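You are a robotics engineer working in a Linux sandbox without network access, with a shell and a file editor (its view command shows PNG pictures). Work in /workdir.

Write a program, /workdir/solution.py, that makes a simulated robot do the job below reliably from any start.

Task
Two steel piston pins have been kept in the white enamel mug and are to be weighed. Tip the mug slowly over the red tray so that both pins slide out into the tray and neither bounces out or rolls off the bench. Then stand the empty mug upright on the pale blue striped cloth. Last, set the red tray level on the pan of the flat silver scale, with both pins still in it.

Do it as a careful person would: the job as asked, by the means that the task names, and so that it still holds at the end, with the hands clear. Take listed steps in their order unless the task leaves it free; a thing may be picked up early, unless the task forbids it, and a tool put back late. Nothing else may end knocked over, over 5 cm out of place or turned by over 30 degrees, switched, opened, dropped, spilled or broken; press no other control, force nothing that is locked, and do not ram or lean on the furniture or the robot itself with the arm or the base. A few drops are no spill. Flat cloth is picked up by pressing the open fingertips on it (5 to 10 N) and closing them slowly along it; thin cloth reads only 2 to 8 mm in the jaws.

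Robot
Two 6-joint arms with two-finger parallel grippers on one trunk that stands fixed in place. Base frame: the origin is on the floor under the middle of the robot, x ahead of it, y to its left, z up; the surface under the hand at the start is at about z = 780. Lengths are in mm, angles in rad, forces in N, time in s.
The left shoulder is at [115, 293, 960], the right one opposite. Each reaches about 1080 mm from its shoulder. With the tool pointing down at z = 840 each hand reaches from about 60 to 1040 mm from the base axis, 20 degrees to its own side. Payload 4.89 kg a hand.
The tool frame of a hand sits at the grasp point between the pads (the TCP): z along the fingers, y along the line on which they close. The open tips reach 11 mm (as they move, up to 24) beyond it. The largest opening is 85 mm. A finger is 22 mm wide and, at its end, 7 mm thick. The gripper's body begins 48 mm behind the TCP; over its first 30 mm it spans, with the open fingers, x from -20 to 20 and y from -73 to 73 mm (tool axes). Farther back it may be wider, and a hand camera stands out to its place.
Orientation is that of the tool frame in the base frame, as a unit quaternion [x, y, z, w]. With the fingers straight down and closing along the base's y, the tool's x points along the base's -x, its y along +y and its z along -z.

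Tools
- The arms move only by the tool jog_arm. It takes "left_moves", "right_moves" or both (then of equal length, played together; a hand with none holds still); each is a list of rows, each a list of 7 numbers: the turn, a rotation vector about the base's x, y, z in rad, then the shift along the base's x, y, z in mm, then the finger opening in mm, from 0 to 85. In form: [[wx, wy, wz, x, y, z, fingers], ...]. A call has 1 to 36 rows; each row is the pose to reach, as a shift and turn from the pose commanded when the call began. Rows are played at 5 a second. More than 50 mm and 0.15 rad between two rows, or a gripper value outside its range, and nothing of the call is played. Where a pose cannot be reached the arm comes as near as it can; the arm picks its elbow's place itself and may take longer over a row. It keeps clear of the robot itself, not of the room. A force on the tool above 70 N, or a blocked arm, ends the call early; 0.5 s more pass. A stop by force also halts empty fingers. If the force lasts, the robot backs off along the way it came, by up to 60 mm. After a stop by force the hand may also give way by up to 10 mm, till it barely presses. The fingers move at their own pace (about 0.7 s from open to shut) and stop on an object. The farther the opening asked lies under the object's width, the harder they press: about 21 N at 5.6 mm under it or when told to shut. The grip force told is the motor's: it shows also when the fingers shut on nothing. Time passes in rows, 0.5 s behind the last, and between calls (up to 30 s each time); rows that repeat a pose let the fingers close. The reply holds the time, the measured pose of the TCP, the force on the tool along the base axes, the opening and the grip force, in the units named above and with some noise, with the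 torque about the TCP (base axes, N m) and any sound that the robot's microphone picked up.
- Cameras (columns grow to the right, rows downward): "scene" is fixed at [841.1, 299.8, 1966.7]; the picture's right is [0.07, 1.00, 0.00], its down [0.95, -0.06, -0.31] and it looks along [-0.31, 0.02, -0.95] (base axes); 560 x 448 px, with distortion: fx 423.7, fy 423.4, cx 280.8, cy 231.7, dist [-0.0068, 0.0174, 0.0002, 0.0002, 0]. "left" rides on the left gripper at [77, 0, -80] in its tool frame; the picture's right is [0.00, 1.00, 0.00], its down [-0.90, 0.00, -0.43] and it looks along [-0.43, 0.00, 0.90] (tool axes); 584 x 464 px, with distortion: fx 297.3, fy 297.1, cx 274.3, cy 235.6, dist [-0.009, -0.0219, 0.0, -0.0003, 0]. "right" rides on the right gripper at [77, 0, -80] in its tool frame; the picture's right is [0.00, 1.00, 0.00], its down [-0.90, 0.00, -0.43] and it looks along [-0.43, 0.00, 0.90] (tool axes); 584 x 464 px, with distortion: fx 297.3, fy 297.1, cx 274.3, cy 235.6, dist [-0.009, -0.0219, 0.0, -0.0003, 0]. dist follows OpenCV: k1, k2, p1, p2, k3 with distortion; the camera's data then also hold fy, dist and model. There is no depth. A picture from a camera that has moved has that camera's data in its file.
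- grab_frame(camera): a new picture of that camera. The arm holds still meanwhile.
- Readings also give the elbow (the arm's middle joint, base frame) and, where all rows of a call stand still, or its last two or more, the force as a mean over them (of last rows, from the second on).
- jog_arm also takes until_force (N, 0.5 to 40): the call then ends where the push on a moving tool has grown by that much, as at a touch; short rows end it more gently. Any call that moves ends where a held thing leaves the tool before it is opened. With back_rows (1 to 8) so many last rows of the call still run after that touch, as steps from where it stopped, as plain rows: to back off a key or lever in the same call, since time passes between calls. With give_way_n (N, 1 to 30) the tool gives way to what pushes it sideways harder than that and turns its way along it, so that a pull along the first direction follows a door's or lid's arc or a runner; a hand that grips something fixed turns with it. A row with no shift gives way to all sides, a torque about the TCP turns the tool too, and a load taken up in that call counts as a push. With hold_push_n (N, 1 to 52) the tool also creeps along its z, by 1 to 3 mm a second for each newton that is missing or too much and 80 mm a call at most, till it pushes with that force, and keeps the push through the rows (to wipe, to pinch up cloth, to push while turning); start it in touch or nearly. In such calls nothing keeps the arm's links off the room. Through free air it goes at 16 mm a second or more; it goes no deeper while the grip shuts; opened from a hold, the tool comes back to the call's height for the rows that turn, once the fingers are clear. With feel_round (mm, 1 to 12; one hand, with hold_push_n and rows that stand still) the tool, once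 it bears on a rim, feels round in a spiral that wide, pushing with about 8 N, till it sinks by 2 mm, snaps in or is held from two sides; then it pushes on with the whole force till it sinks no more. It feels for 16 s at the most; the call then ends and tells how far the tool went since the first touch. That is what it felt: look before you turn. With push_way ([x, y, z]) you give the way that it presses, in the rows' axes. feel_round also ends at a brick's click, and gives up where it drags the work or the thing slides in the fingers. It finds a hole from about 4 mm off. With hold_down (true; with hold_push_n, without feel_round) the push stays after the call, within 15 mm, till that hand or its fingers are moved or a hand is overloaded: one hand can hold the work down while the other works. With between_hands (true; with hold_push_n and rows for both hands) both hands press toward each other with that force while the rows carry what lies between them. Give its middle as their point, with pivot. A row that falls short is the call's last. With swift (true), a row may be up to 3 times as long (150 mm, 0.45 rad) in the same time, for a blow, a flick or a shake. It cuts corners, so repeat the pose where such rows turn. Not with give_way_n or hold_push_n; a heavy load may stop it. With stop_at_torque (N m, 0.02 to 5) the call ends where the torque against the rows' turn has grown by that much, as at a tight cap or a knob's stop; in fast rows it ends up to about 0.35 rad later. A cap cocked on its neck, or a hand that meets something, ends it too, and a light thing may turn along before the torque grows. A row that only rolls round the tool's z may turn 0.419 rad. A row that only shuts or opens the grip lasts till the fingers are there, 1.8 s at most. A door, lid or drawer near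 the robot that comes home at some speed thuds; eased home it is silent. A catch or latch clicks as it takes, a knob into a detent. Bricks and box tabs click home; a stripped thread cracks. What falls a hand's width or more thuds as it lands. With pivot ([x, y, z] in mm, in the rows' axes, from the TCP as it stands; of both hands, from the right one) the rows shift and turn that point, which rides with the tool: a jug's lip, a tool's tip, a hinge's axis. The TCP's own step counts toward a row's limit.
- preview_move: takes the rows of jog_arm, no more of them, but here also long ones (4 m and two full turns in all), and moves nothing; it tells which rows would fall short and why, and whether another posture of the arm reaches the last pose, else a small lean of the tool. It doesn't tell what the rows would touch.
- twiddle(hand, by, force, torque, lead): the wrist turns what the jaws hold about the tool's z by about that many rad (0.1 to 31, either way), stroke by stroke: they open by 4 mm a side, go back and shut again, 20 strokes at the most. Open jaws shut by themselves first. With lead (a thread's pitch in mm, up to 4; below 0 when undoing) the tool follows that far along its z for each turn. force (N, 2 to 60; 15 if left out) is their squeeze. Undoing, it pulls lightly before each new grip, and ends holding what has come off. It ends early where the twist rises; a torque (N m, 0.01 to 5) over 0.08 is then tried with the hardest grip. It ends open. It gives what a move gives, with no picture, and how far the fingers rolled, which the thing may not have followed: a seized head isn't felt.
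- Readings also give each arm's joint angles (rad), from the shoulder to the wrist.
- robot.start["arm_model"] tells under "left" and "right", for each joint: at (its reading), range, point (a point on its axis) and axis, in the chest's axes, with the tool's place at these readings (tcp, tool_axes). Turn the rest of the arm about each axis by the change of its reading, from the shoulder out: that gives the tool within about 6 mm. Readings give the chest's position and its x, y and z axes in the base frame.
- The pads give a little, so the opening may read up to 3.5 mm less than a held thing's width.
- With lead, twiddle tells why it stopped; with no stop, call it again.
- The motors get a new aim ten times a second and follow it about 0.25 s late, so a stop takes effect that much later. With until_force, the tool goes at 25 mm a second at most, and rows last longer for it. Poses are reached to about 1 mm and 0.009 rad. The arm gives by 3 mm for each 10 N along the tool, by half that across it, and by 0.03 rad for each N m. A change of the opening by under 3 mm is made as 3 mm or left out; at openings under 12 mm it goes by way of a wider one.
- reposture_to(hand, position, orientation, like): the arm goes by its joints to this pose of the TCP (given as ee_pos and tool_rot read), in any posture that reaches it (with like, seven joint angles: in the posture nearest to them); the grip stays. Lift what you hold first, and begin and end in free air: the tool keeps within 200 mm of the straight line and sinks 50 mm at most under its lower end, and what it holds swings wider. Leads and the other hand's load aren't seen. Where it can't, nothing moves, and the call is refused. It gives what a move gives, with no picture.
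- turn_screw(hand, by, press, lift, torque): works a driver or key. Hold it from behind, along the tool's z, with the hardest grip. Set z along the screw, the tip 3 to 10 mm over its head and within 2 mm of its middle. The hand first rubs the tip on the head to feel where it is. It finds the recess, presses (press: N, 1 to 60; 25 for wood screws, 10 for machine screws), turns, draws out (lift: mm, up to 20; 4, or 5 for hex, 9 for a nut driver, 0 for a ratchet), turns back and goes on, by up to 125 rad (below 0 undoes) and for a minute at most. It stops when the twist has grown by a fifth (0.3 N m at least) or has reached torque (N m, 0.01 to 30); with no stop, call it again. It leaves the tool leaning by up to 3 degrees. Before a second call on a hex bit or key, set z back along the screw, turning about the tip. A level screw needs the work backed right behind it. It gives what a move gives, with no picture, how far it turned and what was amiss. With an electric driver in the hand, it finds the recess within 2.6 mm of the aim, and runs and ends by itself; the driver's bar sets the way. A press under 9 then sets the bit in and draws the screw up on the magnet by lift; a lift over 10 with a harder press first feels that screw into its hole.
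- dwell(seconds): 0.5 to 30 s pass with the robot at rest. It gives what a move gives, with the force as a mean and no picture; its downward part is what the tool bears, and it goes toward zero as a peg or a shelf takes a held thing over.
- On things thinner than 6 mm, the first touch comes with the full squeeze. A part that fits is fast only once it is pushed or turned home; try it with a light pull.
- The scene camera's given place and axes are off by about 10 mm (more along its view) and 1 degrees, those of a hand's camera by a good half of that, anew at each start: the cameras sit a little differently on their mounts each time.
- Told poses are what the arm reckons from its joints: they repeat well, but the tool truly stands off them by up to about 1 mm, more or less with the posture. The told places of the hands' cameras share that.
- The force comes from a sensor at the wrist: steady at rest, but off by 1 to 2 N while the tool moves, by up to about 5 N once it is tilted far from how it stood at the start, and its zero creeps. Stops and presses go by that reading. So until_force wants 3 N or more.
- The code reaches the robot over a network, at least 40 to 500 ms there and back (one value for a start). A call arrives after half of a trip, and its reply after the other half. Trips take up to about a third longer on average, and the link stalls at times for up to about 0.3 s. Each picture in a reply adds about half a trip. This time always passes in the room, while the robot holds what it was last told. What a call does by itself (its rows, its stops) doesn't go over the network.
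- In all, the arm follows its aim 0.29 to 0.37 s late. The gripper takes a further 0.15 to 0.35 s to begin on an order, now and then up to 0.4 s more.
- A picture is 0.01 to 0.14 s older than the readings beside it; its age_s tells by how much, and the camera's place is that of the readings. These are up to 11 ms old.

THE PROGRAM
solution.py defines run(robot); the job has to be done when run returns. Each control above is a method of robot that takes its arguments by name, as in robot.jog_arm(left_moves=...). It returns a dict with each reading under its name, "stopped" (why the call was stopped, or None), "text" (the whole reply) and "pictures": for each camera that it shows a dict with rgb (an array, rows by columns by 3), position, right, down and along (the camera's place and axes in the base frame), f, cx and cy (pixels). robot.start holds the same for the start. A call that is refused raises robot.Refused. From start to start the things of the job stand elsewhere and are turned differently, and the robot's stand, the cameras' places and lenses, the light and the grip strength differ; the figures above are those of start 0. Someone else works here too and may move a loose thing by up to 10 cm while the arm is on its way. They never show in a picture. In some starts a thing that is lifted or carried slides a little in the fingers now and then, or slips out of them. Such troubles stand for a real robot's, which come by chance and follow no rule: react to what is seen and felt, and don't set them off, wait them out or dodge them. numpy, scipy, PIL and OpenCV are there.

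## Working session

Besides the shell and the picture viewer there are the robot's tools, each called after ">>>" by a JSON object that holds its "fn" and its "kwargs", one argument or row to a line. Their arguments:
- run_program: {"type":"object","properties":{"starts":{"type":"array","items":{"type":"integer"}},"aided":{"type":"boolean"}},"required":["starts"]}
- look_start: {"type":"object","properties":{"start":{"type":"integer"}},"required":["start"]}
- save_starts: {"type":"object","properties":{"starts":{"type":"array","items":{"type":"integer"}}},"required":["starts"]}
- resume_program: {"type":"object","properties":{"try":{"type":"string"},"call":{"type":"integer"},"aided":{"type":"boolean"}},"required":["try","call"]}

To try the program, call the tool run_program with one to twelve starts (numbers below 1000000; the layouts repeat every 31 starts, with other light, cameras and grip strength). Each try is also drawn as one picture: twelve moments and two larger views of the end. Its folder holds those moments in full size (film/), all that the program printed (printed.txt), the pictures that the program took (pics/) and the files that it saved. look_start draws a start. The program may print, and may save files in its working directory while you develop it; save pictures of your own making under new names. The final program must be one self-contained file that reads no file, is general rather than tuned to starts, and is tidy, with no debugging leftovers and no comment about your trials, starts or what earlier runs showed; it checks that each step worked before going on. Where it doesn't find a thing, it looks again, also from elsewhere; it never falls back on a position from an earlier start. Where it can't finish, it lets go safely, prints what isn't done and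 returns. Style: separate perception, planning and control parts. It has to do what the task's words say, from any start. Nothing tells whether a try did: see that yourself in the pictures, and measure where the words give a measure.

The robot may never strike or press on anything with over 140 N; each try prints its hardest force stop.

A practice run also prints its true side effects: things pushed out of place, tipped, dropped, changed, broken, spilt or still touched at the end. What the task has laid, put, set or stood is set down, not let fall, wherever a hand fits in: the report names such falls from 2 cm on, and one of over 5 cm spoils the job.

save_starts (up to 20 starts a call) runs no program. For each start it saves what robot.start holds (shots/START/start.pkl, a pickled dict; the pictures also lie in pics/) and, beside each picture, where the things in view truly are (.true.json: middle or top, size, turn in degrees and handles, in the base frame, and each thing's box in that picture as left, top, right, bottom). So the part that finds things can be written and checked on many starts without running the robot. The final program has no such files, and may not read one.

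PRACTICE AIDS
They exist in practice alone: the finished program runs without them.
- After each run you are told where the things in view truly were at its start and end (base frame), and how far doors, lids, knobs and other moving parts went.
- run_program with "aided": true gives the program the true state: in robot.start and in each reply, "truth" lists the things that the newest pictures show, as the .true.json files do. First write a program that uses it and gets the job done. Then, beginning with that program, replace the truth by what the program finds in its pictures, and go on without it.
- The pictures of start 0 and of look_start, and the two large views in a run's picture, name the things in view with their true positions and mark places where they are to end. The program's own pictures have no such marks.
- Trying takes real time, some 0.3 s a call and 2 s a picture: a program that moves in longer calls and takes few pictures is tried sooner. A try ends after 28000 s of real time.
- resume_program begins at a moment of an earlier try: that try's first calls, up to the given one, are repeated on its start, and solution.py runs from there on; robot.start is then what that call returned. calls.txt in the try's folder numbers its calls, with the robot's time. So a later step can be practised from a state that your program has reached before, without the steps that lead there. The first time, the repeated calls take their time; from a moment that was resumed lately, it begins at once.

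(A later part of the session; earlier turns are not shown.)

```bash
cd /workdir && cat dev/2_plan.py
```

```text
# ======================================================================================
# Planning
# ======================================================================================

ELBOW_MOST = 2.735
TRAVEL_Z = BENCH + 220.0
MUG_CARRY = TRAY_HEIGHT + 40.0
CARRY_PITCH = 68.0
POUR_BEGINS = 95.0
POUR_ENDS = 122.0
POUR_UTMOST = 136.0
LIP_LOWEST = 29.0
TRAY_CARRY = CLUTTER_TOP + 30.0
TRAY_GRIP_DEEP = 32.0
TRAY_GRIP_SHALLOW = 57.0
TRAY_OPENING = 17.0
TRAY_SLOPE = 3.0
PIN_SHARE = PIN_WEIGHT / (2 * PIN_WEIGHT + TRAY_WEIGHT)


def between(poses, step, turn_step):
    """Poses along the straight legs through the given ones, without the first."""
    out = []
    for a, b in zip(poses, poses[1:]):
        count = int(np.ceil(max(np.linalg.norm(b[:3] - a[:3]) / step,
                                np.linalg.norm(b[3:] - a[3:]) / turn_step, 1e-6)))
        out += [a + (b - a) * k / count for k in range(1, count + 1)]
    return out


class ArmModel:
    """Kinematics of one arm, to tell beforehand whether a path can be followed."""

    def __init__(self, start, side):
        model = start["arm_model"][side]
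        chest, origin = np.array(start["chest axes"]).T, np.array(start["chest position"])
        self.used = [i for i, axis in enumerate(model["axis"]) if np.linalg.norm(axis) > 0.5]
        self.home = np.array(model["at"])[self.used]
        self.limits = np.array(model["range"])[self.used]
        self.points = np.array(model["point"])[self.used] @ chest.T + origin
        axes = np.array(model["axis"])[self.used] @ chest.T
        self.axes = axes / np.linalg.norm(axes, axis=1)[:, None]
        self.tcp = chest @ model["tcp"] + origin
        self.tool = Rotation.from_matrix(chest @ np.array(model["tool_axes"]).T).as_matrix()

    def forward(self, joints):
        rotation, shift, points, axes = np.eye(3), np.zeros(3), [], []
        for point, axis, angle in zip(self.points, self.axes, np.degrees(joints - self.home)):
            points.append(rotation @ point + shift)
            axes.append(rotation @ axis)
            rotation = rotation @ turn(axis, angle)
            shift = points[-1] - rotation @ point
        return np.array(points), np.array(axes), rotation @ self.tcp + shift, rotation @ self.tool

    def solve(self, pose, joints):
        """Joint angles near the given ones for the pose; None if cramped or out of reach."""
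        wanted = tool_axes(pose)
        for _ in range(12):
            points, axes, tcp, tool = self.forward(joints)
            error = np.r_[(pose[:3] - tcp) / 300, Rotation.from_matrix(wanted @ tool.T).as_rotvec()]
            if np.abs(error).max() < 4e-3:
                return joints if self.at_ease(joints, points, tcp) else None
            jacobian = np.hstack([np.cross(axes, tcp - points) / 300, axes]).T
            step = np.linalg.solve(jacobian.T @ jacobian + 1e-4 * np.eye(6), jacobian.T @ error)
            joints = joints + step * min(1.0, 0.5 / np.abs(step).max())
        return None

    def at_ease(self, joints, points, tcp):
        hand = np.linspace(points[5], tcp, 5)
        return bool(np.all((joints > self.limits[:, 0] + 0.04) & (joints < self.limits[:, 1] - 0.04))
                    and joints[2] < ELBOW_MOST
                    and abs(np.sin(joints[4])) > 0.2
                    and points[3:5, 2].min() > CLUTTER_TOP + 40
                    and np.linalg.norm(hand - points[1], axis=1).min() > 165
                    and np.linalg.norm(hand[:, :2] - points[0, :2], axis=1).min() > 215)

    def follow(self, poses, joints):
        """Joint angles at the end of the path, or None if it cannot be followed."""
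        for pose in between(poses, 80.0, 15.0):
            joints = self.solve(pose, joints)
            if joints is None:
                return None
        return joints

    def headings(self, heading, xy):
        """The heading, give or take a full turn, as the wrist can take it over this place."""
        middle = bearing(xy[:2] - self.points[0, :2]) + 195.0
        nearest = middle + wrap(heading - middle)
        return [h for h in (nearest, nearest - 360, nearest + 360) if abs(h - middle) < 215]


@dataclass
class Stance:
    """The arm as it stands, from where every plan begins."""
    arm: ArmModel
    pose: np.ndarray
    joints: np.ndarray

    def after(self, poses):
        """The stance at the end of this path, or None if it cannot be followed."""
        joints = self.arm.follow([self.pose, *poses], self.joints)
        return None if joints is None else Stance(self.arm, poses[-1], joints)


def plan_route(stance, goal, then=(), height=TRAVEL_Z):
    """Waypoints over the clutter to the goal such that the poses after it can be followed too."""
    up, over = stance.pose.copy(), goal.copy()
    up[2], over[2] = max(up[2], height), max(over[2], height)
    plumb = np.array([1, 1, 1, 1, 0, 0])
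    outside = (up + over) / 2 * plumb
    outside[0] += 120.0
    for via in ([], [up * plumb, over * plumb], [outside]):
        route = [up, *via, over, goal]
        if stance.after([*route, *then]):
            return route
    return None


def viewpoint(target, heading, distance, slant):
    """Pose from which the hand camera sees the target above the fingers, slant off plumb."""
    pose = np.array([0, 0, 0, heading, slant + CAMERA_LEAN - 14.0, 0], float)
    sight = np.r_[np.sin(np.radians(slant)) * direction(heading), -np.cos(np.radians(slant))]
    pose[:3] = target - distance * sight - tool_axes(pose) @ CAMERA_PLACE
    return pose


def plan_look(stance, target, headings, distance):
    """A route to a view of the target, as nearly plumb and along one of the headings as can be."""
    leeway = product((0, 12, -12, 24), (0, 20, -20, 45, -45, 90, -90))
    for slant, swing in sorted(leeway, key=lambda pair: 2 * abs(pair[0]) + abs(pair[1])):
        choices = [h for heading in headings for h in stance.arm.headings(heading + swing, target)]
        for heading in sorted(choices, key=lambda h: abs(h - stance.pose[3])):
            route = plan_route(stance, viewpoint(target, heading, distance, slant), height=BENCH + 190)
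            if route:
                return route
    return None


def nominal_grip(pitch, handle):
    """Round the body, low enough to pass under the rim and short enough to spare the palm."""
    fingers = tool_axes([0, 0, 0, 0, pitch, 0])[:, 2]
    middle, near_rim = np.array([0.0, 0.0, 49.0]), np.array([-MUG_RIM, 0.0, MUG_HEIGHT])
    return MugGrip(middle - ((middle - near_rim) @ fingers - 46.5) * fingers, pitch, handle)


def mug_pose(grip, point, place, heading, tilt):
    """Tool pose that brings a point of the held mug to a place, the mug tipped forward by tilt."""
    tcp = place + turn(Z, heading) @ turn(Y, tilt) @ (grip.tcp - point)
    return np.r_[tcp, heading, grip.pitch - tilt, 0.0]


def standing_pose(grip, xy, heading, lift=0.0, most_pitch=CARRY_PITCH):
    """Tool pose for the mug over a place. A mug that has swung in the fingers leans on its far edge."""
    edge = np.r_[xy + MUG_RADIUS * direction(heading), BENCH + lift]
    return mug_pose(grip, MUG_RADIUS * X, edge, heading, max(grip.pitch - most_pitch, 0.0))


def backed_off(pose, distance):
    return shifted(pose, -distance * tool_axes(pose)[:, 2])


def hand_points(opening):
    """Points on the outside of the gripper, its camera and its mount, in the tool frame."""
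    camera = CAMERA_PLACE + grid((-14, 14), (-22, 0, 22), (-25, 8))
    mount = [circle(55, z) for z in (-80, -88, -96, -104, -120, -150, -190)]
    return np.vstack(gripper_parts(opening) + mount + [camera])


def plan_mug_grasp(stance, mug, tray):
    """A grip with the handle pointing away from the palm, and the route to just short of it."""
    for handle, pitch in product((0, 18, -18, 36, -36, 52, -52), (68, 62, 56)):
        grip = nominal_grip(pitch, handle)
        for heading in stance.arm.headings(mug.yaw - handle, mug.xy):
            pose = standing_pose(grip, mug.xy, heading)
            swept = np.vstack([from_tool(hand_points(85), backed_off(pose, k)) for k in (0, 15, 30, 45)])
            near_tray = box_distance(tray.to_local(swept), TRAY_RIM) < 10
            if np.any(near_tray & (swept[:, 2] < BENCH + TRAY_HEIGHT + 5)):
                continue
            route = plan_route(stance, backed_off(pose, 80), [pose, shifted(pose, MUG_CARRY * Z)], BENCH + 170)
            if route:
                return grip, route
    return None


def plan_standing(stance, grip, xy, short_by=0.0):
    """A route that carries the mug over a place or short of it, and the most pitch for setting it down."""
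    headings = [h for wanted in (stance.pose[3], 270, 255, 240, 225, 285, 200, 150, 90)
                for h in stance.arm.headings(wanted, xy)]
    if short_by:
        headings.sort(key=lambda h: abs(h - 265))
    for most_pitch, heading in product((80, 74, CARRY_PITCH, 60), headings):
        over = standing_pose(grip, xy, heading, MUG_CARRY, min(most_pitch, CARRY_PITCH))
        goal = shifted(over, np.r_[-short_by * direction(heading), short_by / 8])
        up = stance.pose.copy()
        up[2] = max(up[2], over[2])
        turned = np.r_[up[:3], heading, up[4:]]
        down = standing_pose(grip, xy, heading, -6.0, most_pitch)
        for route in ([up, turned, goal], [up, goal]):
            if stance.after([*route, over, down, backed_off(down, 80)]):
                return route, most_pitch
    return None


@dataclass
class Pour:
    """A way of pouring: the hand's heading, and the place of the mug's lip in the tray's frame."""
    heading: float
    lip: np.ndarray

    def hover(self, grip, tray):
        """The hand hangs over the tray where it sees the far end, and the pins still stay in the mug."""
        xy = tray.xy + 15.0 * direction(self.heading)
        return np.r_[xy, BENCH + 185.0, self.heading, max(grip.pitch - 70.0, 0.0), 0.0]

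    def pose(self, grip, tray, tilt, least=LIP_LOWEST):
        """The lowest pose at this tilt, with the lip over its place, at which mug and hand clear the tray."""
        lip = np.array([MUG_RIM, 0.0, MUG_HEIGHT])
        pose = mug_pose(grip, lip, tray.to_base(np.r_[self.lip, BENCH]), self.heading, tilt)
        mug = np.vstack(held_mug_parts(grip, pose))
        inside = box_distance(tray.to_local(mug), TRAY_INSIDE) < -10
        mug_needs = BENCH + np.where(inside, TRAY_FLOOR, TRAY_HEIGHT) + 5 - mug[:, 2]
        hand_needs = BENCH + TRAY_HEIGHT + 5 - from_tool(hand_points(2 * MUG_RADIUS), pose)[:, 2]
        return shifted(pose, Z * max(mug_needs.max(), hand_needs.max(), least))


def plan_pour(stance, grip, tray):
    """Pour along the tray as nearly as the wrist allows, so that the pins land at its middle."""
    skews = [0] + [sign * skew for skew in (8, 16, 24, 32, 40, 50, 60, 75, 90) for sign in (1, -1)]
    for skew in skews:
        pours = [Pour(heading, -30.0 * direction(end + skew)) for end in (0, 180)
                 for heading in stance.arm.headings(tray.yaw + end + skew, tray.xy)]
        for pour in sorted(pours, key=lambda one: abs(one.heading - stance.pose[3])):
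            hover = pour.hover(grip, tray)
            plumb = np.r_[hover[:3], stance.pose[3], hover[4:]]
            level = np.r_[tray.xy, stance.pose[2:]]
            for route in ([level, plumb, hover], [plumb, hover]):
                arrived = stance.after(route)
                if arrived:
                    tipping = [pour.pose(grip, tray, tilt) for tilt in (POUR_BEGINS, 110, POUR_ENDS + 4)]
                    if arrived.after([*tipping, shifted(tipping[-1], 60 * Z), hover]):
                        return pour, route
                    break
    return None


@dataclass
class TrayGrip:
    """The hand on a long wall of the tray: the place along it, which wall, how deep, how turned."""
    along: float
    side: int
    height: float
    swing: float
    pitch: float

    def pose(self, tray, surface, slope=0.0):
        """Tool pose for the tray on a surface, the held wall raised by tilting about the far edge."""
        hinge = np.array([self.along, -self.side * TRAY_RIM[1], 0.0])
        held = np.array([self.along, self.side * TRAY_WALL, self.height + abs(self.pitch) / 10])
        tilt = turn(X, self.side * slope)
        axes = turn(Z, tray.yaw) @ tilt @ tool_axes([0, 0, 0, self.swing, self.pitch, 0])
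        return pose_of(tray.to_base(hinge + tilt @ (held - hinge)) + surface * Z, axes, tray.yaw + self.swing)


def pins_in_the_way(pins, grip):
    """Whether a pin lies where the inner finger goes."""
    axes = [pin.to_base(grid(np.linspace(-1, 1, 7) * PIN_LENGTH / 2, [0])) for pin in pins]
    return any(abs(x - grip.along) < 30 and grip.side * y > 26 for axis in axes for x, y in axis)


def balance_shift(pins, grip):
    """How far the balance point may move along the tray when askew pins roll to the far wall."""
    ways = [grip.side * pin.xy[1] + TRAY_INSIDE[1] - 2 * PIN_RADIUS for pin in pins]
    drifts = [np.clip(way * np.tan(np.radians(pin.yaw)), -70, 70) for pin, way in zip(pins, ways)]
    return abs(sum(drifts)) * PIN_SHARE


def pan_places(scale):
    """The ways the tray can stand on the pan: across the scale, so that the display stays free."""
    return [Thing(scale.to_base([PAN_OFFSET, 0.0]), scale.yaw + 90 + 180 * k) for k in range(-4, 5)]


def plan_tray_grasp(stance, tray, surface, pins, scale, clutter):
    """A grip at the balance point, the route to just above it, and the place on the pan."""
    along = sum(pin.xy[0] for pin in pins) * PIN_SHARE
    grips = [TrayGrip(along, side, TRAY_GRIP_DEEP, heading - tray.yaw, pitch)
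             for side, flip, pitch in product((1, -1), (0, 180), (0, 15, -12, 28))
             for heading in stance.arm.headings(tray.yaw + flip, tray.xy)]

    def drawback(grip):
        return (abs(grip.pitch) / 10 + 2.0 * (clutter[grip.side] > 0.6) + pins_in_the_way(pins, grip)
                + abs(tray.yaw + grip.swing - stance.pose[3]) / 400)

    for grip in sorted(grips, key=drawback):
        lifted = grip.pose(tray, TRAY_CARRY, TRAY_SLOPE)
        route = plan_route(stance, grip.pose(tray, surface + 60), [grip.pose(tray, surface), lifted], BENCH + 150)
        if route is None:
            continue
        holding = stance.after([*route, lifted])
        for place in sorted(pan_places(scale), key=lambda one: abs(one.yaw - tray.yaw))[:3]:
            if holding.after([grip.pose(place, TRAY_CARRY + 10, TRAY_SLOPE), grip.pose(place, SCALE_TOP - 8)]):
                return grip, route, place
    return None
```

```bash
cd /workdir && cat dev/3_act.py
```

```text
# ======================================================================================
# Control
# ======================================================================================

OPEN = 85.0
SHUT = 0.0
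ROWS_A_CALL = 30
RIGHT_HAND_PARKED = np.array([420.0, -420.0, 1180.0, 180.0, 0.0, 0.0])
WIDE_VIEWS = [np.array([x, y, 1200.0, 180.0, 0.0, 0.0])
              for x, y in ((430, 400), (430, 680), (430, 120), (700, 380))]
ATTEMPTS = 5


class Setback(Exception):
    """A step did not go as planned."""


def required(result, trouble):
    if result is None:
        raise Setback(trouble)
    return result


class Hand:
    """Moves one hand and keeps its latest readings."""

    def __init__(self, robot, side):
        self.robot, self.side = robot, side
        self.arm = ArmModel(robot.start, side)
        self.opening = OPEN
        self.read(robot.start, 180.0)

    def read(self, reply, heading):
        axes = Rotation.from_quat(reply[f"{self.side}_tool_rot"]).as_matrix()
        self.pose = pose_of(reply[f"{self.side}_ee_pos"], axes, heading)
        self.width = reply[f"{self.side}_grip_width"]
        self.stance = Stance(self.arm, self.pose, np.array(reply[f"{self.side}_joint angles"])[self.arm.used])

    def play(self, poses, **options):
        """Play one call of rows. Returns why it was stopped, or None."""
        back = tool_axes(self.pose).T
        rows = [np.r_[Rotation.from_matrix(tool_axes(pose) @ back).as_rotvec(), pose[:3] - self.pose[:3],
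                      self.opening].tolist() for pose in poses]
        try:
            reply = self.robot.jog_arm(**{f"{self.side}_moves": rows}, **options)
        except self.robot.Refused as refusal:
            raise Setback(f"a move was refused ({refusal})") from refusal
        self.read(reply, poses[len(poses) // 2][3])
        return reply["stopped"]

    def move(self, way, speed=200.0, turn_speed=35.0, **options):
        """Follow the waypoints at so many mm and degrees a second. True if a touch ended the move."""
        poses = between([self.pose, *way], speed / 5, turn_speed / 5)
        for first in range(0, len(poses), ROWS_A_CALL):
            part = poses[first:first + ROWS_A_CALL]
            stopped = self.play(part, **options)
            if stopped and options:
                return True
            if stopped:
                raise Setback(stopped)
            if np.abs(self.pose - part[-1]).max() > 6:
                raise Setback("the hand fell short of its aim")
        return False

    def feel_to(self, goal, force, speed=20.0):
        """Go slowly to the goal. True if something was touched on the way."""
        return self.move([goal], speed, 10.0, until_force=force)

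    def grip(self, opening):
        self.opening = opening
        self.play([self.pose])

    def load(self):
        """The downward force on the hand at rest, with the sensor's own offset."""
        reply = self.robot.dwell(seconds=0.8)
        self.read(reply, self.pose[3])
        return -reply[f"{self.side}_contact_force"][2]

    def lower_until_borne(self, goal, force):
        """Lower what is held until the surface under it takes weight off the hand."""
        hanging = self.load()
        for _ in range(4):
            touched = self.feel_to(goal, force, 12.0)
            if self.load() < hanging - 0.6 or not touched:
                return

    def withdraw(self):
        """Draw the fingers back: level at first, out from under a rim, then along themselves."""
        level = shifted(self.pose, np.r_[-28 * np.sin(np.radians(self.pose[4])) * direction(self.pose[3]), 0])
        self.move([level, backed_off(level, 65)], 50.0)


class Scout:
    """Takes the hand camera where it is needed and remembers where the things were last seen."""

    def __init__(self, robot, hand):
        self.robot, self.hand = robot, hand
        self.mount = None
        self.mug = self.tray = self.cloth = self.scale = None
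        self.picture = None

    def look_whole(self):
        self.picture = self.robot.grab_frame(camera="left")["pictures"]["left"]
        return View(self.picture, self.mount)

    def look(self, blockers=()):
        self.look_whole()
        return self.look_again(blockers)

    def look_again(self, blockers=()):
        """The latest picture, with the fingers and the given parts masked."""
        fingers = [from_tool(part, self.hand.pose) for part in gripper_parts(self.hand.width)]
        return View(self.picture, self.mount, [*fingers, *blockers])

    def look_at(self, thing, z, headings, distance):
        route = plan_look(self.hand.stance, np.r_[thing.xy, z], headings, distance)
        self.hand.move(required(route, "no view of the place can be reached"))
        return self.look()

    def wide_views(self):
        for pose in WIDE_VIEWS:
            route = plan_route(self.hand.stance, pose)
            if route:
                self.hand.move(route)
                yield self.look()
            yield View(self.robot.grab_frame(camera="scene")["pictures"]["scene"])

    def locate(self, name, last, spot, inspect):
        """Inspect the place where a thing was last seen, then those spotted in wide views."""
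        spotted = (guess for view in self.wide_views() for guess in spot(view))
        for guess in chain([last], spotted):
            for _ in range(3):
                if guess is None or not plan_look(self.hand.stance, np.r_[guess.xy, BENCH], [270], 300):
                    break
                found = inspect(guess)
                if found is not None and found.distance(guess) < 35:
                    return found
                guess = found
        raise Setback(f"the {name} was not found")

    def locate_mug(self, distance=250.0):
        self.mug = self.locate("mug", self.mug, mug_guesses, lambda guess: find_mug(
            self.look_at(guess, BENCH + MUG_HEIGHT, [270], distance), guess, self.cloth))

    def locate_tray(self):
        def inspect(guess):
            surface = self.surface_under(guess)
            view = self.look_at(guess, surface + 20, [guess.yaw, guess.yaw + 180], 290)
            return find_tray(view, guess, surface)

        self.tray = self.locate("tray", self.tray, lambda view: [tray_guess(view)], inspect)

    def locate_cloth(self):
        self.cloth = self.locate("cloth", self.cloth, lambda view: [find_cloth(view)], lambda guess: find_cloth(
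            self.look_at(guess, BENCH, [270], 380), guess))

    def locate_scale(self):
        self.scale = self.locate("scale", self.scale, lambda view: [find_scale(view)], lambda guess: find_scale(
            self.look_at(guess, SCALE_TOP, [guess.yaw + 90, guess.yaw - 90], 300), guess))

    def surface_under(self, tray):
        on_scale = self.scale is not None and box_distance(self.scale.to_local(tray.xy), SCALE_HALF) < 0
        return SCALE_TOP if on_scale else BENCH

    def survey(self):
        """Find everything roughly, then learn how the camera sits from three views of the mug."""
        self.mount = None
        view = next(self.wide_views())
        self.tray, self.cloth, self.scale = tray_guess(view), find_cloth(view), find_scale(view)
        self.mug = next(iter(mug_guesses(view)), None)
        self.locate_mug(300.0)
        sightings = [sight_mug(self.look_again(), self.mug.xy)]
        for heading, distance in ((140, 260), (250, 200)):
            view = self.look_at(self.mug, BENCH + MUG_HEIGHT, [heading], distance)
            sightings.append(sight_mug(view, self.mug.xy))
        mount, misfit = calibrate([required(one, "the mug has left its place") for one in sightings])
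        if misfit > 0.8:
            raise Setback("the views of the mug disagree")
        self.mount = mount
        if self.cloth is None:
            self.locate_cloth()


class MugWork:
    """Takes, tips and stands the mug. grip tells how it sits in the fingers, and is None without it."""

    def __init__(self, hand, scout):
        self.hand, self.scout = hand, scout
        self.grip = None

    def take(self):
        hand, scout = self.hand, self.scout
        scout.locate_mug()
        grip, route = required(plan_mug_grasp(hand.stance, scout.mug, scout.tray), "the mug is out of reach")
        hand.grip(OPEN)
        hand.move(route)
        fit = required(sight_mug(scout.look(), scout.mug.xy), "the mug has left its place")
        scout.mug = replace(scout.mug, xy=fit.values[:2])
        pose = standing_pose(grip, scout.mug.xy, route[-1][3])
        hand.move([backed_off(pose, 70), backed_off(pose, 45)], 80.0)
        self.close_on(grip, pose)

    def close_on(self, grip, pose):
        """Ease the open fingers round the mug, shut them and lift it."""
        hand = self.hand
        if hand.feel_to(pose, 8.0):
            raise Setback("the fingers met something on their way round the mug")
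        seen = required(sight_held_mug(self.scout.look_whole(), hand.pose, grip), "the mug is not between the fingers")
        if np.linalg.norm(seen.tcp - grip.tcp) > 8:
            raise Setback("the mug has left its place")
        hand.grip(SHUT)
        if abs(hand.width - 2 * MUG_RADIUS) > 4:
            raise Setback("the fingers did not shut on the mug's body")
        self.grip = seen
        hand.move([shifted(pose, 20 * Z)], 25.0)
        hand.move([shifted(pose, MUG_CARRY * Z)], 60.0)
        self.watch()

    def watch(self):
        """See how the mug sits in the fingers now. Returns the view past it."""
        seen = sight_held_mug(self.scout.look_whole(), self.hand.pose, self.grip)
        if seen is None and self.hand.width < MUG_RADIUS:
            self.grip = None
            raise Setback("the mug has left the fingers")
        self.grip = seen or self.grip
        return self.scout.look_again(held_mug_parts(self.grip, self.hand.pose))

    def hover_over_tray(self):
        """Bring the mug over the tray, following the tray if it is not where it was. Returns the pour."""
        for _ in range(4):
            tray = self.scout.tray
            pour, route = required(plan_pour(self.hand.stance, self.grip, tray), "the tray is out of reach")
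            self.hand.move(route[:1], 110.0, 20.0)
            self.hand.move(route[1:], 80.0, 20.0)
            view = self.watch()
            guess = required(tray_guess(view, tray), "the tray has left its place")
            seen = sight_tray(view, tray) or sight_tray(view, guess)
            self.scout.tray = seen or guess
            if seen is not None and seen.distance(tray) < 12 and abs(seen.yaw - tray.yaw) < 6:
                return pour
        raise Setback("the tray cannot be made out under the mug")

    def tip(self, pour, most):
        """Tip the mug slowly with its lip low in the tray, then draw it up off the pins."""
        hand, tray = self.hand, self.scout.tray
        hand.move([pour.pose(self.grip, tray, POUR_BEGINS - 8, 75.0)], 50.0, 14.0)
        self.watch()
        hand.move([pour.pose(self.grip, tray, POUR_BEGINS)], 30.0, 8.0)
        for tilts in np.array_split(np.arange(POUR_BEGINS + 1, most + 1, 2.0), 3):
            self.watch()
            way = [pour.pose(self.grip, tray, tilt) for tilt in tilts]
            while way and not hand.stance.after(way):
                way.pop()
            hand.move(way, 25.0, 3.5)
        hand.move([shifted(hand.pose, 60 * Z)], 30.0)
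        hand.move([pour.hover(self.grip, tray)], 80.0, 25.0)

    def pour(self):
        """Tip the pins into the tray. The hand getting lighter, or the pins lying there, tells it is done."""
        if self.grip is None:
            self.take()
        poured = 0.0
        for most in (POUR_ENDS, POUR_UTMOST):
            pour = self.hover_over_tray()
            before = self.hand.load()
            self.tip(pour, most)
            poured += before - self.hand.load()
            if len(find_pins(self.watch(), self.scout.tray)) == 2 or poured > 1.45 * PIN_WEIGHT:
                return
        raise Setback("the pins did not both come out")

    def set_down(self, xy):
        """Stand the mug at this place and open the fingers, low enough to be free of its rim."""
        hand = self.hand
        route, most_pitch = required(plan_standing(hand.stance, self.grip, xy), "the mug's place is out of reach")
        heading = route[-1][3]
        hand.move(route, 110.0, 30.0)
        self.watch()
        hand.move([standing_pose(self.grip, xy, heading, 25.0, most_pitch)], 60.0, 15.0)
        self.watch()
        hand.lower_until_borne(standing_pose(self.grip, xy, heading, -6.0, most_pitch), 4.0)
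        self.scout.mug = Thing(xy, heading + self.grip.handle)
        self.grip = None
        hand.grip(OPEN)
        low = standing_pose(nominal_grip(CARRY_PITCH, 0), xy, heading)[2]
        hand.feel_to(shifted(hand.pose, min(low - hand.pose[2], 0.0) * Z), 8.0)
        hand.withdraw()

    def stand_on_cloth(self):
        hand, scout = self.hand, self.scout
        if self.grip is None and self.stands_on_cloth():
            return
        if self.grip is None:
            self.take()
        route, _ = required(plan_standing(hand.stance, self.grip, scout.cloth.xy, 240.0), "the cloth is out of reach")
        hand.move(route, 110.0, 30.0)
        scout.cloth = find_cloth(self.watch(), scout.cloth) or scout.cloth
        self.set_down(scout.cloth.xy)
        if not self.stands_on_cloth():
            raise Setback("the mug does not stand well on the cloth")

    def stands_on_cloth(self):
        scout = self.scout
        scout.locate_mug(330.0)
        cloth = find_cloth(scout.look_again(standing_mug_parts(scout.mug)), scout.cloth)
        if cloth is None:
            scout.locate_cloth()
        scout.cloth = cloth or scout.cloth
        return scout.mug.distance(scout.cloth) < CLOTH_HALF - MUG_RADIUS - 20

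    def put_back(self):
        if self.grip is not None and self.hand.width > 1.5:
            self.set_down(self.scout.mug.xy)
        self.grip = None


class TrayWork:
    """Carries the tray to the scale. grip tells how it is held, and is None while it stands free."""

    def __init__(self, hand, scout):
        self.hand, self.scout = hand, scout
        self.grip = None

    def inspect(self):
        """Find the tray from above. Returns that view, the height it stands at and the pins in it."""
        scout = self.scout
        scout.locate_tray()
        view, surface = scout.look_again(), scout.surface_under(scout.tray)
        return view, surface, find_pins(view, scout.tray, surface)

    def close_on(self, grip, route, surface):
        hand, scout = self.hand, self.scout
        hand.grip(TRAY_OPENING)
        hand.move(route)
        view = scout.look()
        seen = sight_tray(view, scout.tray, surface) or tray_guess(view, scout.tray, surface)
        if seen is None or seen.distance(scout.tray) > 12:
            raise Setback("the tray has left its place")
        if hand.feel_to(grip.pose(scout.tray, surface), 6.0):
            raise Setback("the fingers met something on their way down the tray's wall")
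        hand.grip(SHUT)
        if not 1.5 < hand.width < 8:
            raise Setback("the fingers did not shut on the tray's wall")
        self.grip = grip

    def roll_pins_aside(self, grip, route, surface, slope):
        """Raise one wall a little by its top, so that the pins roll to the other wall."""
        shallow = replace(grip, height=TRAY_GRIP_SHALLOW)
        self.close_on(shallow, route, surface)
        self.hand.move([shallow.pose(self.scout.tray, surface, slope)], 10.0, 5.0)
        self.hand.load()
        self.hand.move([shallow.pose(self.scout.tray, surface)], 10.0, 5.0)
        self.release()

    def take(self):
        """Grip the tray at its balance point and lift it. Returns its place on the pan."""
        hand, scout = self.hand, self.scout
        for slope in (6.0, 10.0, None):
            view, surface, pins = self.inspect()
            clutter = {side: clutter_beside(view, scout.tray, side) for side in (1, -1)}
            grip, route, place = required(plan_tray_grasp(hand.stance, scout.tray, surface, pins, scout.scale, clutter),
                                          "the tray is out of reach")
            unsettled = slope == 6.0 and balance_shift(pins, grip) > 15
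            if slope is None or not (unsettled or pins_in_the_way(pins, grip)):
                break
            self.roll_pins_aside(grip, route, surface, slope)
        self.close_on(grip, route, surface)
        hand.move([grip.pose(scout.tray, surface, TRAY_SLOPE + 1)], 10.0, 4.0)
        hand.load()
        hand.move([grip.pose(scout.tray, surface + 15, TRAY_SLOPE)], 15.0, 5.0)
        hand.move([grip.pose(scout.tray, TRAY_CARRY, TRAY_SLOPE)], 60.0)
        return place

    def carry_to_pan(self, place):
        """Stop beside the place, where a corner of the scale shows past the tray. Returns the place as seen."""
        hand, scout, grip = self.hand, self.scout, self.grip
        beside = [replace(place, xy=place.to_base([0.0, -grip.side * aside])) for aside in (70.0, 35.0, 0.0)]
        halt = required(next((one for one in beside if hand.stance.after([grip.pose(one, TRAY_CARRY, TRAY_SLOPE)])), None),
                        "the scale is out of reach")
        hand.move([grip.pose(halt, TRAY_CARRY, TRAY_SLOPE)], 100.0, 18.0)
        scout.scale = required(sight_scale(scout.look(tray_parts(halt, TRAY_CARRY - 5, 8.0)), scout.scale),
                               "the scale has left its place")
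        return min(pan_places(scout.scale), key=lambda one: abs(one.yaw - place.yaw))

    def set_down(self, place, surface):
        hand, grip = self.hand, self.grip
        hand.move([grip.pose(place, TRAY_CARRY, TRAY_SLOPE)], 100.0, 18.0)
        hand.move([grip.pose(place, surface + 35, TRAY_SLOPE)], 50.0, 5.0)
        hand.lower_until_borne(grip.pose(place, surface - 8), 6.0)
        self.scout.tray = place
        self.release()

    def release(self):
        self.grip = None
        self.hand.grip(TRAY_OPENING)
        self.hand.move([shifted(self.hand.pose, 65 * Z)], 60.0)

    def set_on_scale(self):
        scout = self.scout
        if scout.surface_under(scout.tray) == BENCH:
            scout.locate_scale()
        self.set_down(self.carry_to_pan(self.take()), SCALE_TOP)
        self.hand.grip(OPEN)
        _, surface, pins = self.inspect()
        scout.scale = sight_scale(scout.look_again(tray_parts(scout.tray, surface, 2.0)), scout.scale) or scout.scale
        place = pan_places(scout.scale)[0]
        if scout.tray.distance(place) > 15 or abs(wrap(scout.tray.yaw - place.yaw, 180)) > 12:
            raise Setback("the tray does not stand well on the pan")
        if len(pins) < 2:
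            print(f"Only {len(pins)} of the two pins can be seen in the tray.")

    def put_back(self):
        if self.grip is not None and self.hand.width > 1.5:
            self.set_down(self.scout.tray, self.scout.surface_under(self.scout.tray))
        self.grip = None


class Job:
    """Runs the steps in their order. After a setback it puts down what it holds and tries again."""

    def __init__(self, robot):
        self.right = Hand(robot, "right")
        self.hand = Hand(robot, "left")
        self.scout = Scout(robot, self.hand)
        self.mug = MugWork(self.hand, self.scout)
        self.tray = TrayWork(self.hand, self.scout)

    def prepare(self):
        self.right.move([RIGHT_HAND_PARKED])
        self.scout.survey()

    def empty_mug(self):
        if len(self.tray.inspect()[2]) < 2:
            self.mug.pour()

    def let_go(self):
        """Put back what is held and take the hand up and away."""
        hand = self.hand
        for _ in range(3):
            try:
                self.mug.put_back()
                self.tray.put_back()
                if hand.pose[2] < CLUTTER_TOP:
                    hand.grip(max(hand.opening, min(hand.width + 13, OPEN)))
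                    hand.withdraw()
                hand.move([shifted(hand.pose, max(BENCH + 170 - hand.pose[2], 0) * Z)], 100.0)
                hand.grip(OPEN)
                return
            except Setback as setback:
                print(f"While letting go: {setback}.")

    def attempt(self, step):
        for _ in range(ATTEMPTS):
            try:
                step()
                return True
            except Setback as setback:
                print(f"Setback: {setback}.")
                self.let_go()
        return False

    def run(self):
        steps = [("finding the things", self.prepare),
                 ("tipping the pins into the tray", self.empty_mug),
                 ("standing the mug on the cloth", self.mug.stand_on_cloth),
                 ("setting the tray on the scale", self.tray.set_on_scale)]
        for number, (_, step) in enumerate(steps):
            if not self.attempt(step):
                print("Not done: " + "; ".join(name for name, _ in steps[number:]) + ".")
                return
        print("Done.")


def run(robot):
    Job(robot).run()
```

```bash
cd /workdir && cat dev/9_debug.py tools/load.py tools/brief.py tools/pics.py tools/sub.py tools/tr.sh tools/moved.py; ls runs; ls tools; cat tools/feas3.py
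```

```text
# ---- development trace (not part of the final program) ----
import pickle as _pk, sys as _sys, time as _time
_LOG=[]; _S={'known':{}, 't':0}
def _fmt(v):
    if isinstance(v,Thing): return '(%.0f,%.0f,y%.0f)'%(*v.xy,v.yaw)
    if isinstance(v,MugGrip): return 'G(%.0f,%.0f,p%.0f,h%.0f)'%(v.tcp[0],v.tcp[2],v.pitch,v.handle)
    if isinstance(v,Sighting): return 'S(%.1f,%.1f,z%.0f m%.2f)'%(*v.values[:2],v.values[3],v.match)
    if isinstance(v,TrayGrip): return 'TG(a%.0f s%d sw%.0f p%.0f)'%(v.along,v.side,v.swing,v.pitch)
    if isinstance(v,Pour): return 'Pour(h%.0f %s)'%(v.heading,v.lip.round())
    if isinstance(v,(list,tuple)):
        if len(v) and isinstance(v[-1],np.ndarray) and v[-1].shape==(6,) and isinstance(v,list): return 'R%d%s'%(len(v),v[-1].round().astype(int).tolist())
        return '['+' '.join(_fmt(x) for x in v)+']'
    if isinstance(v,np.ndarray): return str(v.round(1).tolist())
    if isinstance(v,float): return '%.2f'%v
    return str(v)
_TR=[]
def _say(s): _TR.append('%6.1f %s'%(_S['t'],s))
def _wrap(name):
    f=globals()[name]
    def g(*a,**k):
        t=_time.process_time(); r=f(*a,**k); t=_time.process_time()-t
        _say('   %s -> %s%s'%(name,_fmt(r),' (%.1fs)'%t if t>1 else '')); return r
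    globals()[name]=g
for _n in 'sight_mug sight_held_mug handle_direction_ mug_guesses tray_guess sight_tray find_cloth sight_scale find_scale find_mug find_pins clutter_beside calibrate plan_mug_grasp plan_pour plan_standing plan_tray_grasp'.split():
    if _n in globals(): _wrap(_n)
class _Robot:
    def __init__(s,r): s.r=r; s.start=r.start; s.Refused=r.Refused; s.n=0
    def __getattr__(s,name):
        def f(**k):
            rep=getattr(s.r,name)(**k); s.n+=1
            if 'time_s' in rep: _S['t']=rep['time_s']
            fr=_sys._getframe(1); names=[]
            while fr:
                if fr.f_code.co_name in ('attempt','run'): break
                if fr.f_code.co_name not in ('look','look_whole','play','move','<lambda>','<genexpr>','locate','look_at'): names.append(fr.f_code.co_name)
                fr=fr.f_back
            tag='/'.join(names[::-1][-3:])
            if name=='grab_frame':
                tr=rep.get('truth',[]); t=''
                pins=[x for x in tr if 'piston pin' in x['name']]
                for x in tr:
                    _S['known'][x['name']]=x
                    if any(q in x['name'] for q in ('mug','red reject','piston pin','rag','scale pan')):
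                        t+=' %s%s'%(x['name'].split()[-1],[int(round(v)) for v in x.get('centre',x.get('top'))]+[int(x[q]) for q in('yaw','tilt') if q in x])
                if pins: _S['known']['pins']=pins
                j=_S['job']
                _LOG.append(dict(tag=tag,n=s.n,cam=k['camera'],pic=rep['pictures'][k['camera']],truth=tr,known=dict(_S['known']),pose=j.hand.pose.copy(),opening=j.hand.width,mount=j.scout.mount,grip=j.mug.grip and vars(j.mug.grip)))
                _say('#%d pic%d %s %s w%.1f%s'%(s.n,len(_LOG)-1,tag,j.hand.pose.round().astype(int).tolist(),j.hand.width,t.replace(', ',',')))
            elif name=='dwell': _say('#%d dwell %s F%s T%s w%.1f'%(s.n,tag,rep['left_contact_force'],rep['left_ft_torque'],rep['left_grip_width']))
            elif rep.get('stopped'): _say('#%d STOP %s %s w%.1f z%.1f'%(s.n,tag,rep['stopped'][:110],rep['left_grip_width'],rep['left_ee_pos'][2]))
            for l in rep['text'].split('\n'):
                if 'sound' in l or 'heard' in l: _say('#%d SOUND %s %s'%(s.n,tag,l[:120]))
            return rep
        return f
_print=print
def print(*a): _say('PRINT '+' '.join(map(str,a))); _print('%.0f'%_S['t'],*[str(x)[:150] for x in a])
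def run(robot):
    try:
        _S['job']=job=Job(_Robot(robot)); job.run()
    finally:
        _pk.dump(_LOG,open('log.pkl','wb')); open('trace.txt','w').write('\n'.join(_TR)+'\n')
import pickle,glob,json,sys,time
from scipy.optimize import least_squares
exec(open('dev/0_head.py').read()+open('dev/1_see.py').read()+open('dev/2_plan.py').read())
np.set_printoptions(precision=1,suppress=True,linewidth=220)
def blockers(e):
    if e['cam']=='scene' or e.get('pose') is None: return []
    return [from_tool(p,e['pose']) for p in gripper_parts(e['opening'])]
def shots():
    for s in range(20):
        st=pickle.load(open(f'shots/{s}/start.pkl','rb')); k={}
        for f in glob.glob(f'shots/{s}/pics/*.true.json'):
            d=json.load(open(f)); d=d if isinstance(d,list) else d['things']
            for t in d: k[t['name']]=t
        for cam in ('scene','left'):
            pose=None if cam=='scene' else np.r_[st['left_ee_pos'],180,0,0]
            yield dict(run='s%d'%s,tag='start',cam=cam,pic=st['pictures'][cam],known=k,pose=pose,opening=85)
def logs(pat='runs/008*'):
    for d in sorted(glob.glob(pat)):
        for e in pickle.load(open(d+'/log.pkl','rb')):
            e['run']=d.split('_start')[-1]; yield e
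def true_mug(e):
    t=e['known']['enamel mug']; return Thing(np.array(t['centre'][:2])-15.3*direction(t['yaw']),t['yaw'])
def true_tray(e):
    t=e['known'].get('red reject tray'); return t and Thing(np.array(t['centre'][:2]),t['yaw'])
import sys,re,pickle,glob,numpy as np
exec(open('dev/0_head.py').read())
for d in sorted(sum([glob.glob('runs/'+a) for a in sys.argv[1:]],[]),key=lambda d:(d[:8],int(d.split('start')[1]))):
    T=open(d+'/trace.txt').read(); L=pickle.load(open(d+'/log.pkl','rb'))
    gs=[];last=None
    for t,m in re.findall(r'([\d.]+) +sight_held_mug -> (None|G\([^)]*\))',T):
        v=None if m=='None' else np.array([int(x) for x in re.findall(r'-?\d+',m)])
        if last is None or v is None or np.abs(v-last).max()>2: gs.append('%.0f:%s'%(float(t),m)); last=v
    s=d[5:]+' '+' '.join(gs)+' '+' '.join(re.findall(r'Pour\([^)]*\)',T))
    for e in L:
        k={t['name']:t for t in e['truth']}; tr=k.get('red reject tray')
        if tr and (e['tag'].endswith('pour/watch') or 'carry_to_pan' in e['tag']):
            th=Thing(np.array(tr['centre'][:2]),tr['yaw'])
            s+='\n    %s z%d t%d '%(e['tag'][-10:],tr['centre'][2]-e['pose'][2],tr['tilt'])+' '.join('%s/%d/t%d'%(th.to_local(p['centre']).round().astype(int).tolist(),wrap(p['yaw']+90-th.yaw,180),p['tilt']) for p in e['truth'] if 'piston pin' in p['name'])
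    F=[float(x) for x in re.findall(r'pour/load F\[[^,]*,[^,]*, ([^\]]*)\]',T)]
    s+='  dF %s'%np.diff(F)[::2].round(1)+' pins seen '+str([x.count('(') for x in re.findall(r'find_pins -> (\[.*\])',T)])+' rolls %d'%T.count('roll_pins_aside/load')+' '+' '.join(re.findall(r'TG\([^)]*\)',T)[-1:])
    s+=''.join('\n    !'+l.strip()[:120] for l in T.split('\n') if ('PRINT' in l and 'Done' not in l) or 'SOUND' in l or re.search(r'(find_mug|find_cloth|sight_scale|sight_mug|plan_\w+) -> None',l) and float(l[:6])>12)
    print(s)
import pickle,sys,cv2,glob,numpy as np
# pics.py out cols scale run:idx[,idx] ...
out,cols,sc=sys.argv[1],int(sys.argv[2]),float(sys.argv[3]); ims=[]
for a in sys.argv[4:]:
    d,idx=a.split(':'); L=pickle.load(open('runs/'+d+'/log.pkl','rb'))
    for k in idx.split(','):
      for n in ([int(k)] if k.lstrip('-').isdigit() else [j for j,e in enumerate(L) if e['tag'].endswith(k)]):
        e=L[n]; i=cv2.resize(e['pic']['rgb'][...,::-1].copy(),None,fx=sc,fy=sc,interpolation=cv2.INTER_AREA if sc<1 else cv2.INTER_CUBIC)
        cv2.putText(i,'%s %d %s'%(d.split('_')[-1],n,e['tag'][-18:]),(3,12),0,0.42,(0,255,255),1); ims.append(i)
h=max(i.shape[0] for i in ims);w=max(i.shape[1] for i in ims)
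M=np.zeros(((len(ims)+cols-1)//cols*h,cols*w,3),np.uint8)
for k,i in enumerate(ims): M[k//cols*h:k//cols*h+i.shape[0],k%cols*w:k%cols*w+i.shape[1]]=i
cv2.imwrite(out,M)
def sub(p,*pairs):
    s=open(p).read()
    for a,b in pairs:
        assert s.count(a)==1,(p,s.count(a),a); s=s.replace(a,b)
    open(p,'w').write(s)
#!/bin/sh
# tr.sh run [from] [to] : compact trace
awk -v a=${2:-0} -v b=${3:-9999} '$1>=a && $1<=b' runs/$1/trace.txt | grep -v -E "clutter_beside|find_mug|find_scale" | sed -E 's/ rag\[[^]]*\]//; s/ pan\[[^]]*\]//; s/stopped in row ([0-9]+) \(left hand\): the force on the tool changed.* w/TOUCH r\1 w/; s/, /,/g; s/sight_held_mug/held/; s/ +/ /g; s#[a-z_]+/([a-z_]+/[a-z_]+)#\1#' | awk '{ if ($2 ~ /^#/ || $2=="PRINT") printf "\n%s", $0; else { $1=""; printf " |%s", $0 } } END {print ""}' | sed 's/ -> /=/g'
import sys,pickle,glob,numpy as np
for d in sorted(sum([glob.glob('runs/'+a) for a in sys.argv[1:]],[])):
    L=pickle.load(open(d+'/log.pkl','rb')); first={}; out={}
    for e in L:
        names=[t['name'] for t in e['truth']]
        for t in e['truth']:
            n=t['name']
            if 'piston' in n: continue
            p=np.array(t.get('centre',t.get('top')))
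            if n in first and np.linalg.norm(p-first[n])>6 and n not in out and abs(p[2]-first[n][2])<0.6: out[n]=(e['tag'][-25:],(p-first[n]).round().tolist())
            first.setdefault(n,p)
    if out: print(d,out)
002_start0
003_start0
004_start0
005_start0
006_start0
007_start0
008_start1
008_start12
008_start15
008_start2
008_start3
008_start6
009_start0
010_start0
010_start6
011_start15
011_start4
011_start5
011_start6
012_start15
013_start10
013_start11
013_start12
013_start13
013_start14
013_start7
013_start8
013_start9
brief.py
cams.py
dump.py
feas.py
feas2.py
feas3.py
lay.py
lib0.py
load.py
meas.py
mont.py
mounts.pkl
moved.py
pics.py
probe_an.py
sub.py
summ.py
t_ba.py
t_cal.py
t_cloth.py
t_col.py
t_held.py
t_mug.py
t_rest.py
t_shape.py
tr.sh
v2.py
v_mug.py
import pickle,re,sys,time
exec(open('tools/load.py').read())
np.set_printoptions(precision=0,suppress=True,linewidth=200)
st=pickle.load(open('shots/0/start.pkl','rb'))
arm=ArmModel(st,'left'); print(np.degrees(arm.limits))
S=Stance(arm,np.r_[st['left_ee_pos'],180,0,0],np.array(st['left_joint angles'])[arm.used])
def ppose(grip,tray,h,spin,lip,tilt,least=29):
    R=turn(Z,h)@turn(Y,tilt)@turn(Z,spin); l=turn(Z,-spin)@np.array([MUG_RIM,0,MUG_HEIGHT])
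    pose=pose_of(tray.to_base(np.r_[lip,BENCH])+R@(grip.tcp-l),R@tool_axes([0,0,0,0,grip.pitch,0]),h)
    mug=np.vstack(held_mug_parts(grip,pose)); inside=box_distance(tray.to_local(mug),TRAY_INSIDE)<-6
    a=(BENCH+np.where(inside,TRAY_FLOOR,TRAY_HEIGHT)+5-mug[:,2]).max(); b=(BENCH+TRAY_HEIGHT+5-from_tool(hand_points(80),pose)[:,2]).max()
    z=max(a,b,least); return shifted(pose,Z*z),z,a,b
for e in shots():
    if e['cam']!='scene' or 'red reject tray' not in e['known']: continue
    tray=true_tray(e); mug=true_mug(e); grip,r=plan_mug_grasp(S,mug,tray); H=S.after(r+[standing_pose(grip,mug.xy,r[-1][3],85)])
    o='%s %s y%d p%d h%d:'%(e['run'],tray.xy,tray.yaw,grip.pitch,grip.handle)
    for lips,spins in (([(0,0)],[0]),(list(product((0,12,24),(0,10,-10,20,-20))),[0]),(list(product((0,12,24),(0,10,-10,20,-20))),[0,15,-15,30,-30,45,-45])):
        C=[]
        for end,skew,spin in product((0,180),(0,8,-8,16,-16,24,-24,32,-32,40,-40),spins):
            for h in arm.headings(tray.yaw+end+skew,tray.xy):
                c=[]
                for f,s in lips:
                    lip=(f-30)*direction(end+skew)+s*direction(end+skew+90)
                    z=max(ppose(grip,tray,h,spin,lip,t)[1] for t in (106,114)); c.append((z+f/4+abs(s)/4+abs(skew)/4+abs(spin)/8,z,h,skew,spin,lip))
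                C.append(min(c,key=lambda x:x[0]))
        for cost,z,h,skew,spin,lip in sorted(C,key=lambda x:x[0]):
            P=[ppose(grip,tray,h,spin,lip,t)[0] for t in (95,110,124)]
            hov=np.r_[tray.xy+15*direction(h),965,P[0][3],0,0]
            if H.after([np.r_[hov[:3],270,0,0],hov,*P]): o+='  | z%d h%d sk%d sp%d %s'%(z,h,skew,spin,lip); break
        else: o+='  | none'
    print(o)
```

```bash
cd /workdir && python3 tools/pics.py view/a.png 4 0.6 013_start7:hover_over_tray/watch,pour/watch 013_start8:hover_over_tray/watch,pour/watch 013_start11:hover_over_tray/watch,pour/watch 011_start5:hover_over_tray/watch,pour/watch 013_start13:hover_over_tray/watch,pour/watch 011_start4:hover_over_tray/watch,pour/watch && python3 tools/brief.py '013*' | cut -c1-330
```

```text
013_start7 47:G(-4,48,p68,h0) Pour(h253 [30.  4.])
    pour/watch z-163 t0 [11, -45]/6/t90 [27, 36]/-23/t90
    rry_to_pan z-13 t4 [5, 11]/-3/t90 [29, 38]/-15/t89  dF [3.6] pins seen [0, 1, 2, 2, 2] rolls 1 TG(a-14 s1 sw180 p0)
    !95.9    find_cloth -> None
013_start8 43:G(-4,53,p56,h0) 66:G(-7,52,p56,h0) 82:G(-6,52,p53,h0) 110:G(-4,53,p56,h0) Pour(h91 [-23. -19.])
    pour/watch z-163 t0 [33, 9]/-49/t180 [-40, 30]/5/t90
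    rry_to_pan z-14 t4 [33, 11]/-49/t176 [-42, 45]/3/t90  dF [4.] pins seen [0, 0, 1, 1] rolls 0 TG(a-16 s-1 sw180 p0)
    !176.7 PRINT Only 1 of the two pins can be seen in the tray.
013_start9 51:G(-4,50,p68,h0) 75:G(-13,55,p61,h0) 107:G(-13,59,p64,h0) 112:G(-13,64,p67,h0) Pour(h224 [30. -0.])
    pour/watch z-163 t0 [1, -42]/-5/t90 [26, 32]/-31/t90
    rry_to_pan z-13 t4 [5, 9]/-15/t89 [26, 33]/-20/t88  dF [3.3] pins seen [0, 0, 2, 2, 2] rolls 1 TG(a-13 s1 sw180 p0)
013_start10 45:G(-4,51,p68,h0) 69:G(-7,51,p68,h0) Pour(h336 [30. -0.])
    pour/watch z-163 t0 [32, -14]/-3/t90 [30, 22]/2/t90
    rry_to_pan z-13 t4 [34, 21]/-5/t89 [30, 47]/-1/t89  dF [2.7] pins seen [0, 2, 2, 2] rolls 0 TG(a-23 s1 sw180 p0)
013_start11 55:G(-4,50,p68,h0) 62:G(-2,65,p89,h0) 86:G(-4,65,p86,h0) Pour(h257 [30. -0.])
    pour/watch z-163 t0 [-19, 28]/18/t90 [-17, -32]/-1/t90
    rry_to_pan z-17 t4 [-3, -22]/0/t90 [-17, -48]/-2/t90  dF [3.9] pins seen [0, 0, 2, 2, 2] rolls 1 TG(a-6 s1 sw0 p0)
013_start12 42:G(-5,52,p56,h0) 62:G(-8,54,p55,h0) Pour(h359 [-25.  16.])
    pour/watch z-162 t0 [30, 37]/-21/t90 [-41, -19]/-36/t90
    rry_to_pan z-14 t4 [32, 37]/-20/t92 [-9, 24]/-35/t93  dF [3.5] pins seen [0, 0, 2, 2, 2] rolls 1 TG(a-8 s1 sw180 p0)
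013_start13 43:G(-5,52,p55,h0) Pour(h92 [-29.  -8.])
    pour/watch z-162 t0 [28, -18]/39/t90 [-5, 29]/16/t90
    rry_to_pan z-24 t4 [7, 8]/10/t91 [-9, 39]/16/t90  dF [4.5] pins seen [0, 0, 2, 2, 2] rolls 1 TG(a1 s-1 sw180 p0)
013_start14 54:G(-5,50,p68,h0) Pour(h310 [30. -0.])
    pour/watch z-163 t0 [-31, 11]/0/t90 [-34, -15]/0/t90
    rry_to_pan z-14 t4 [-30, -20]/-2/t90 [-34, -46]/-1/t90  dF [3.] pins seen [0, 1, 2, 2] rolls 0 TG(a-25 s1 sw0 p0)
    !117.2    find_cloth -> None
```

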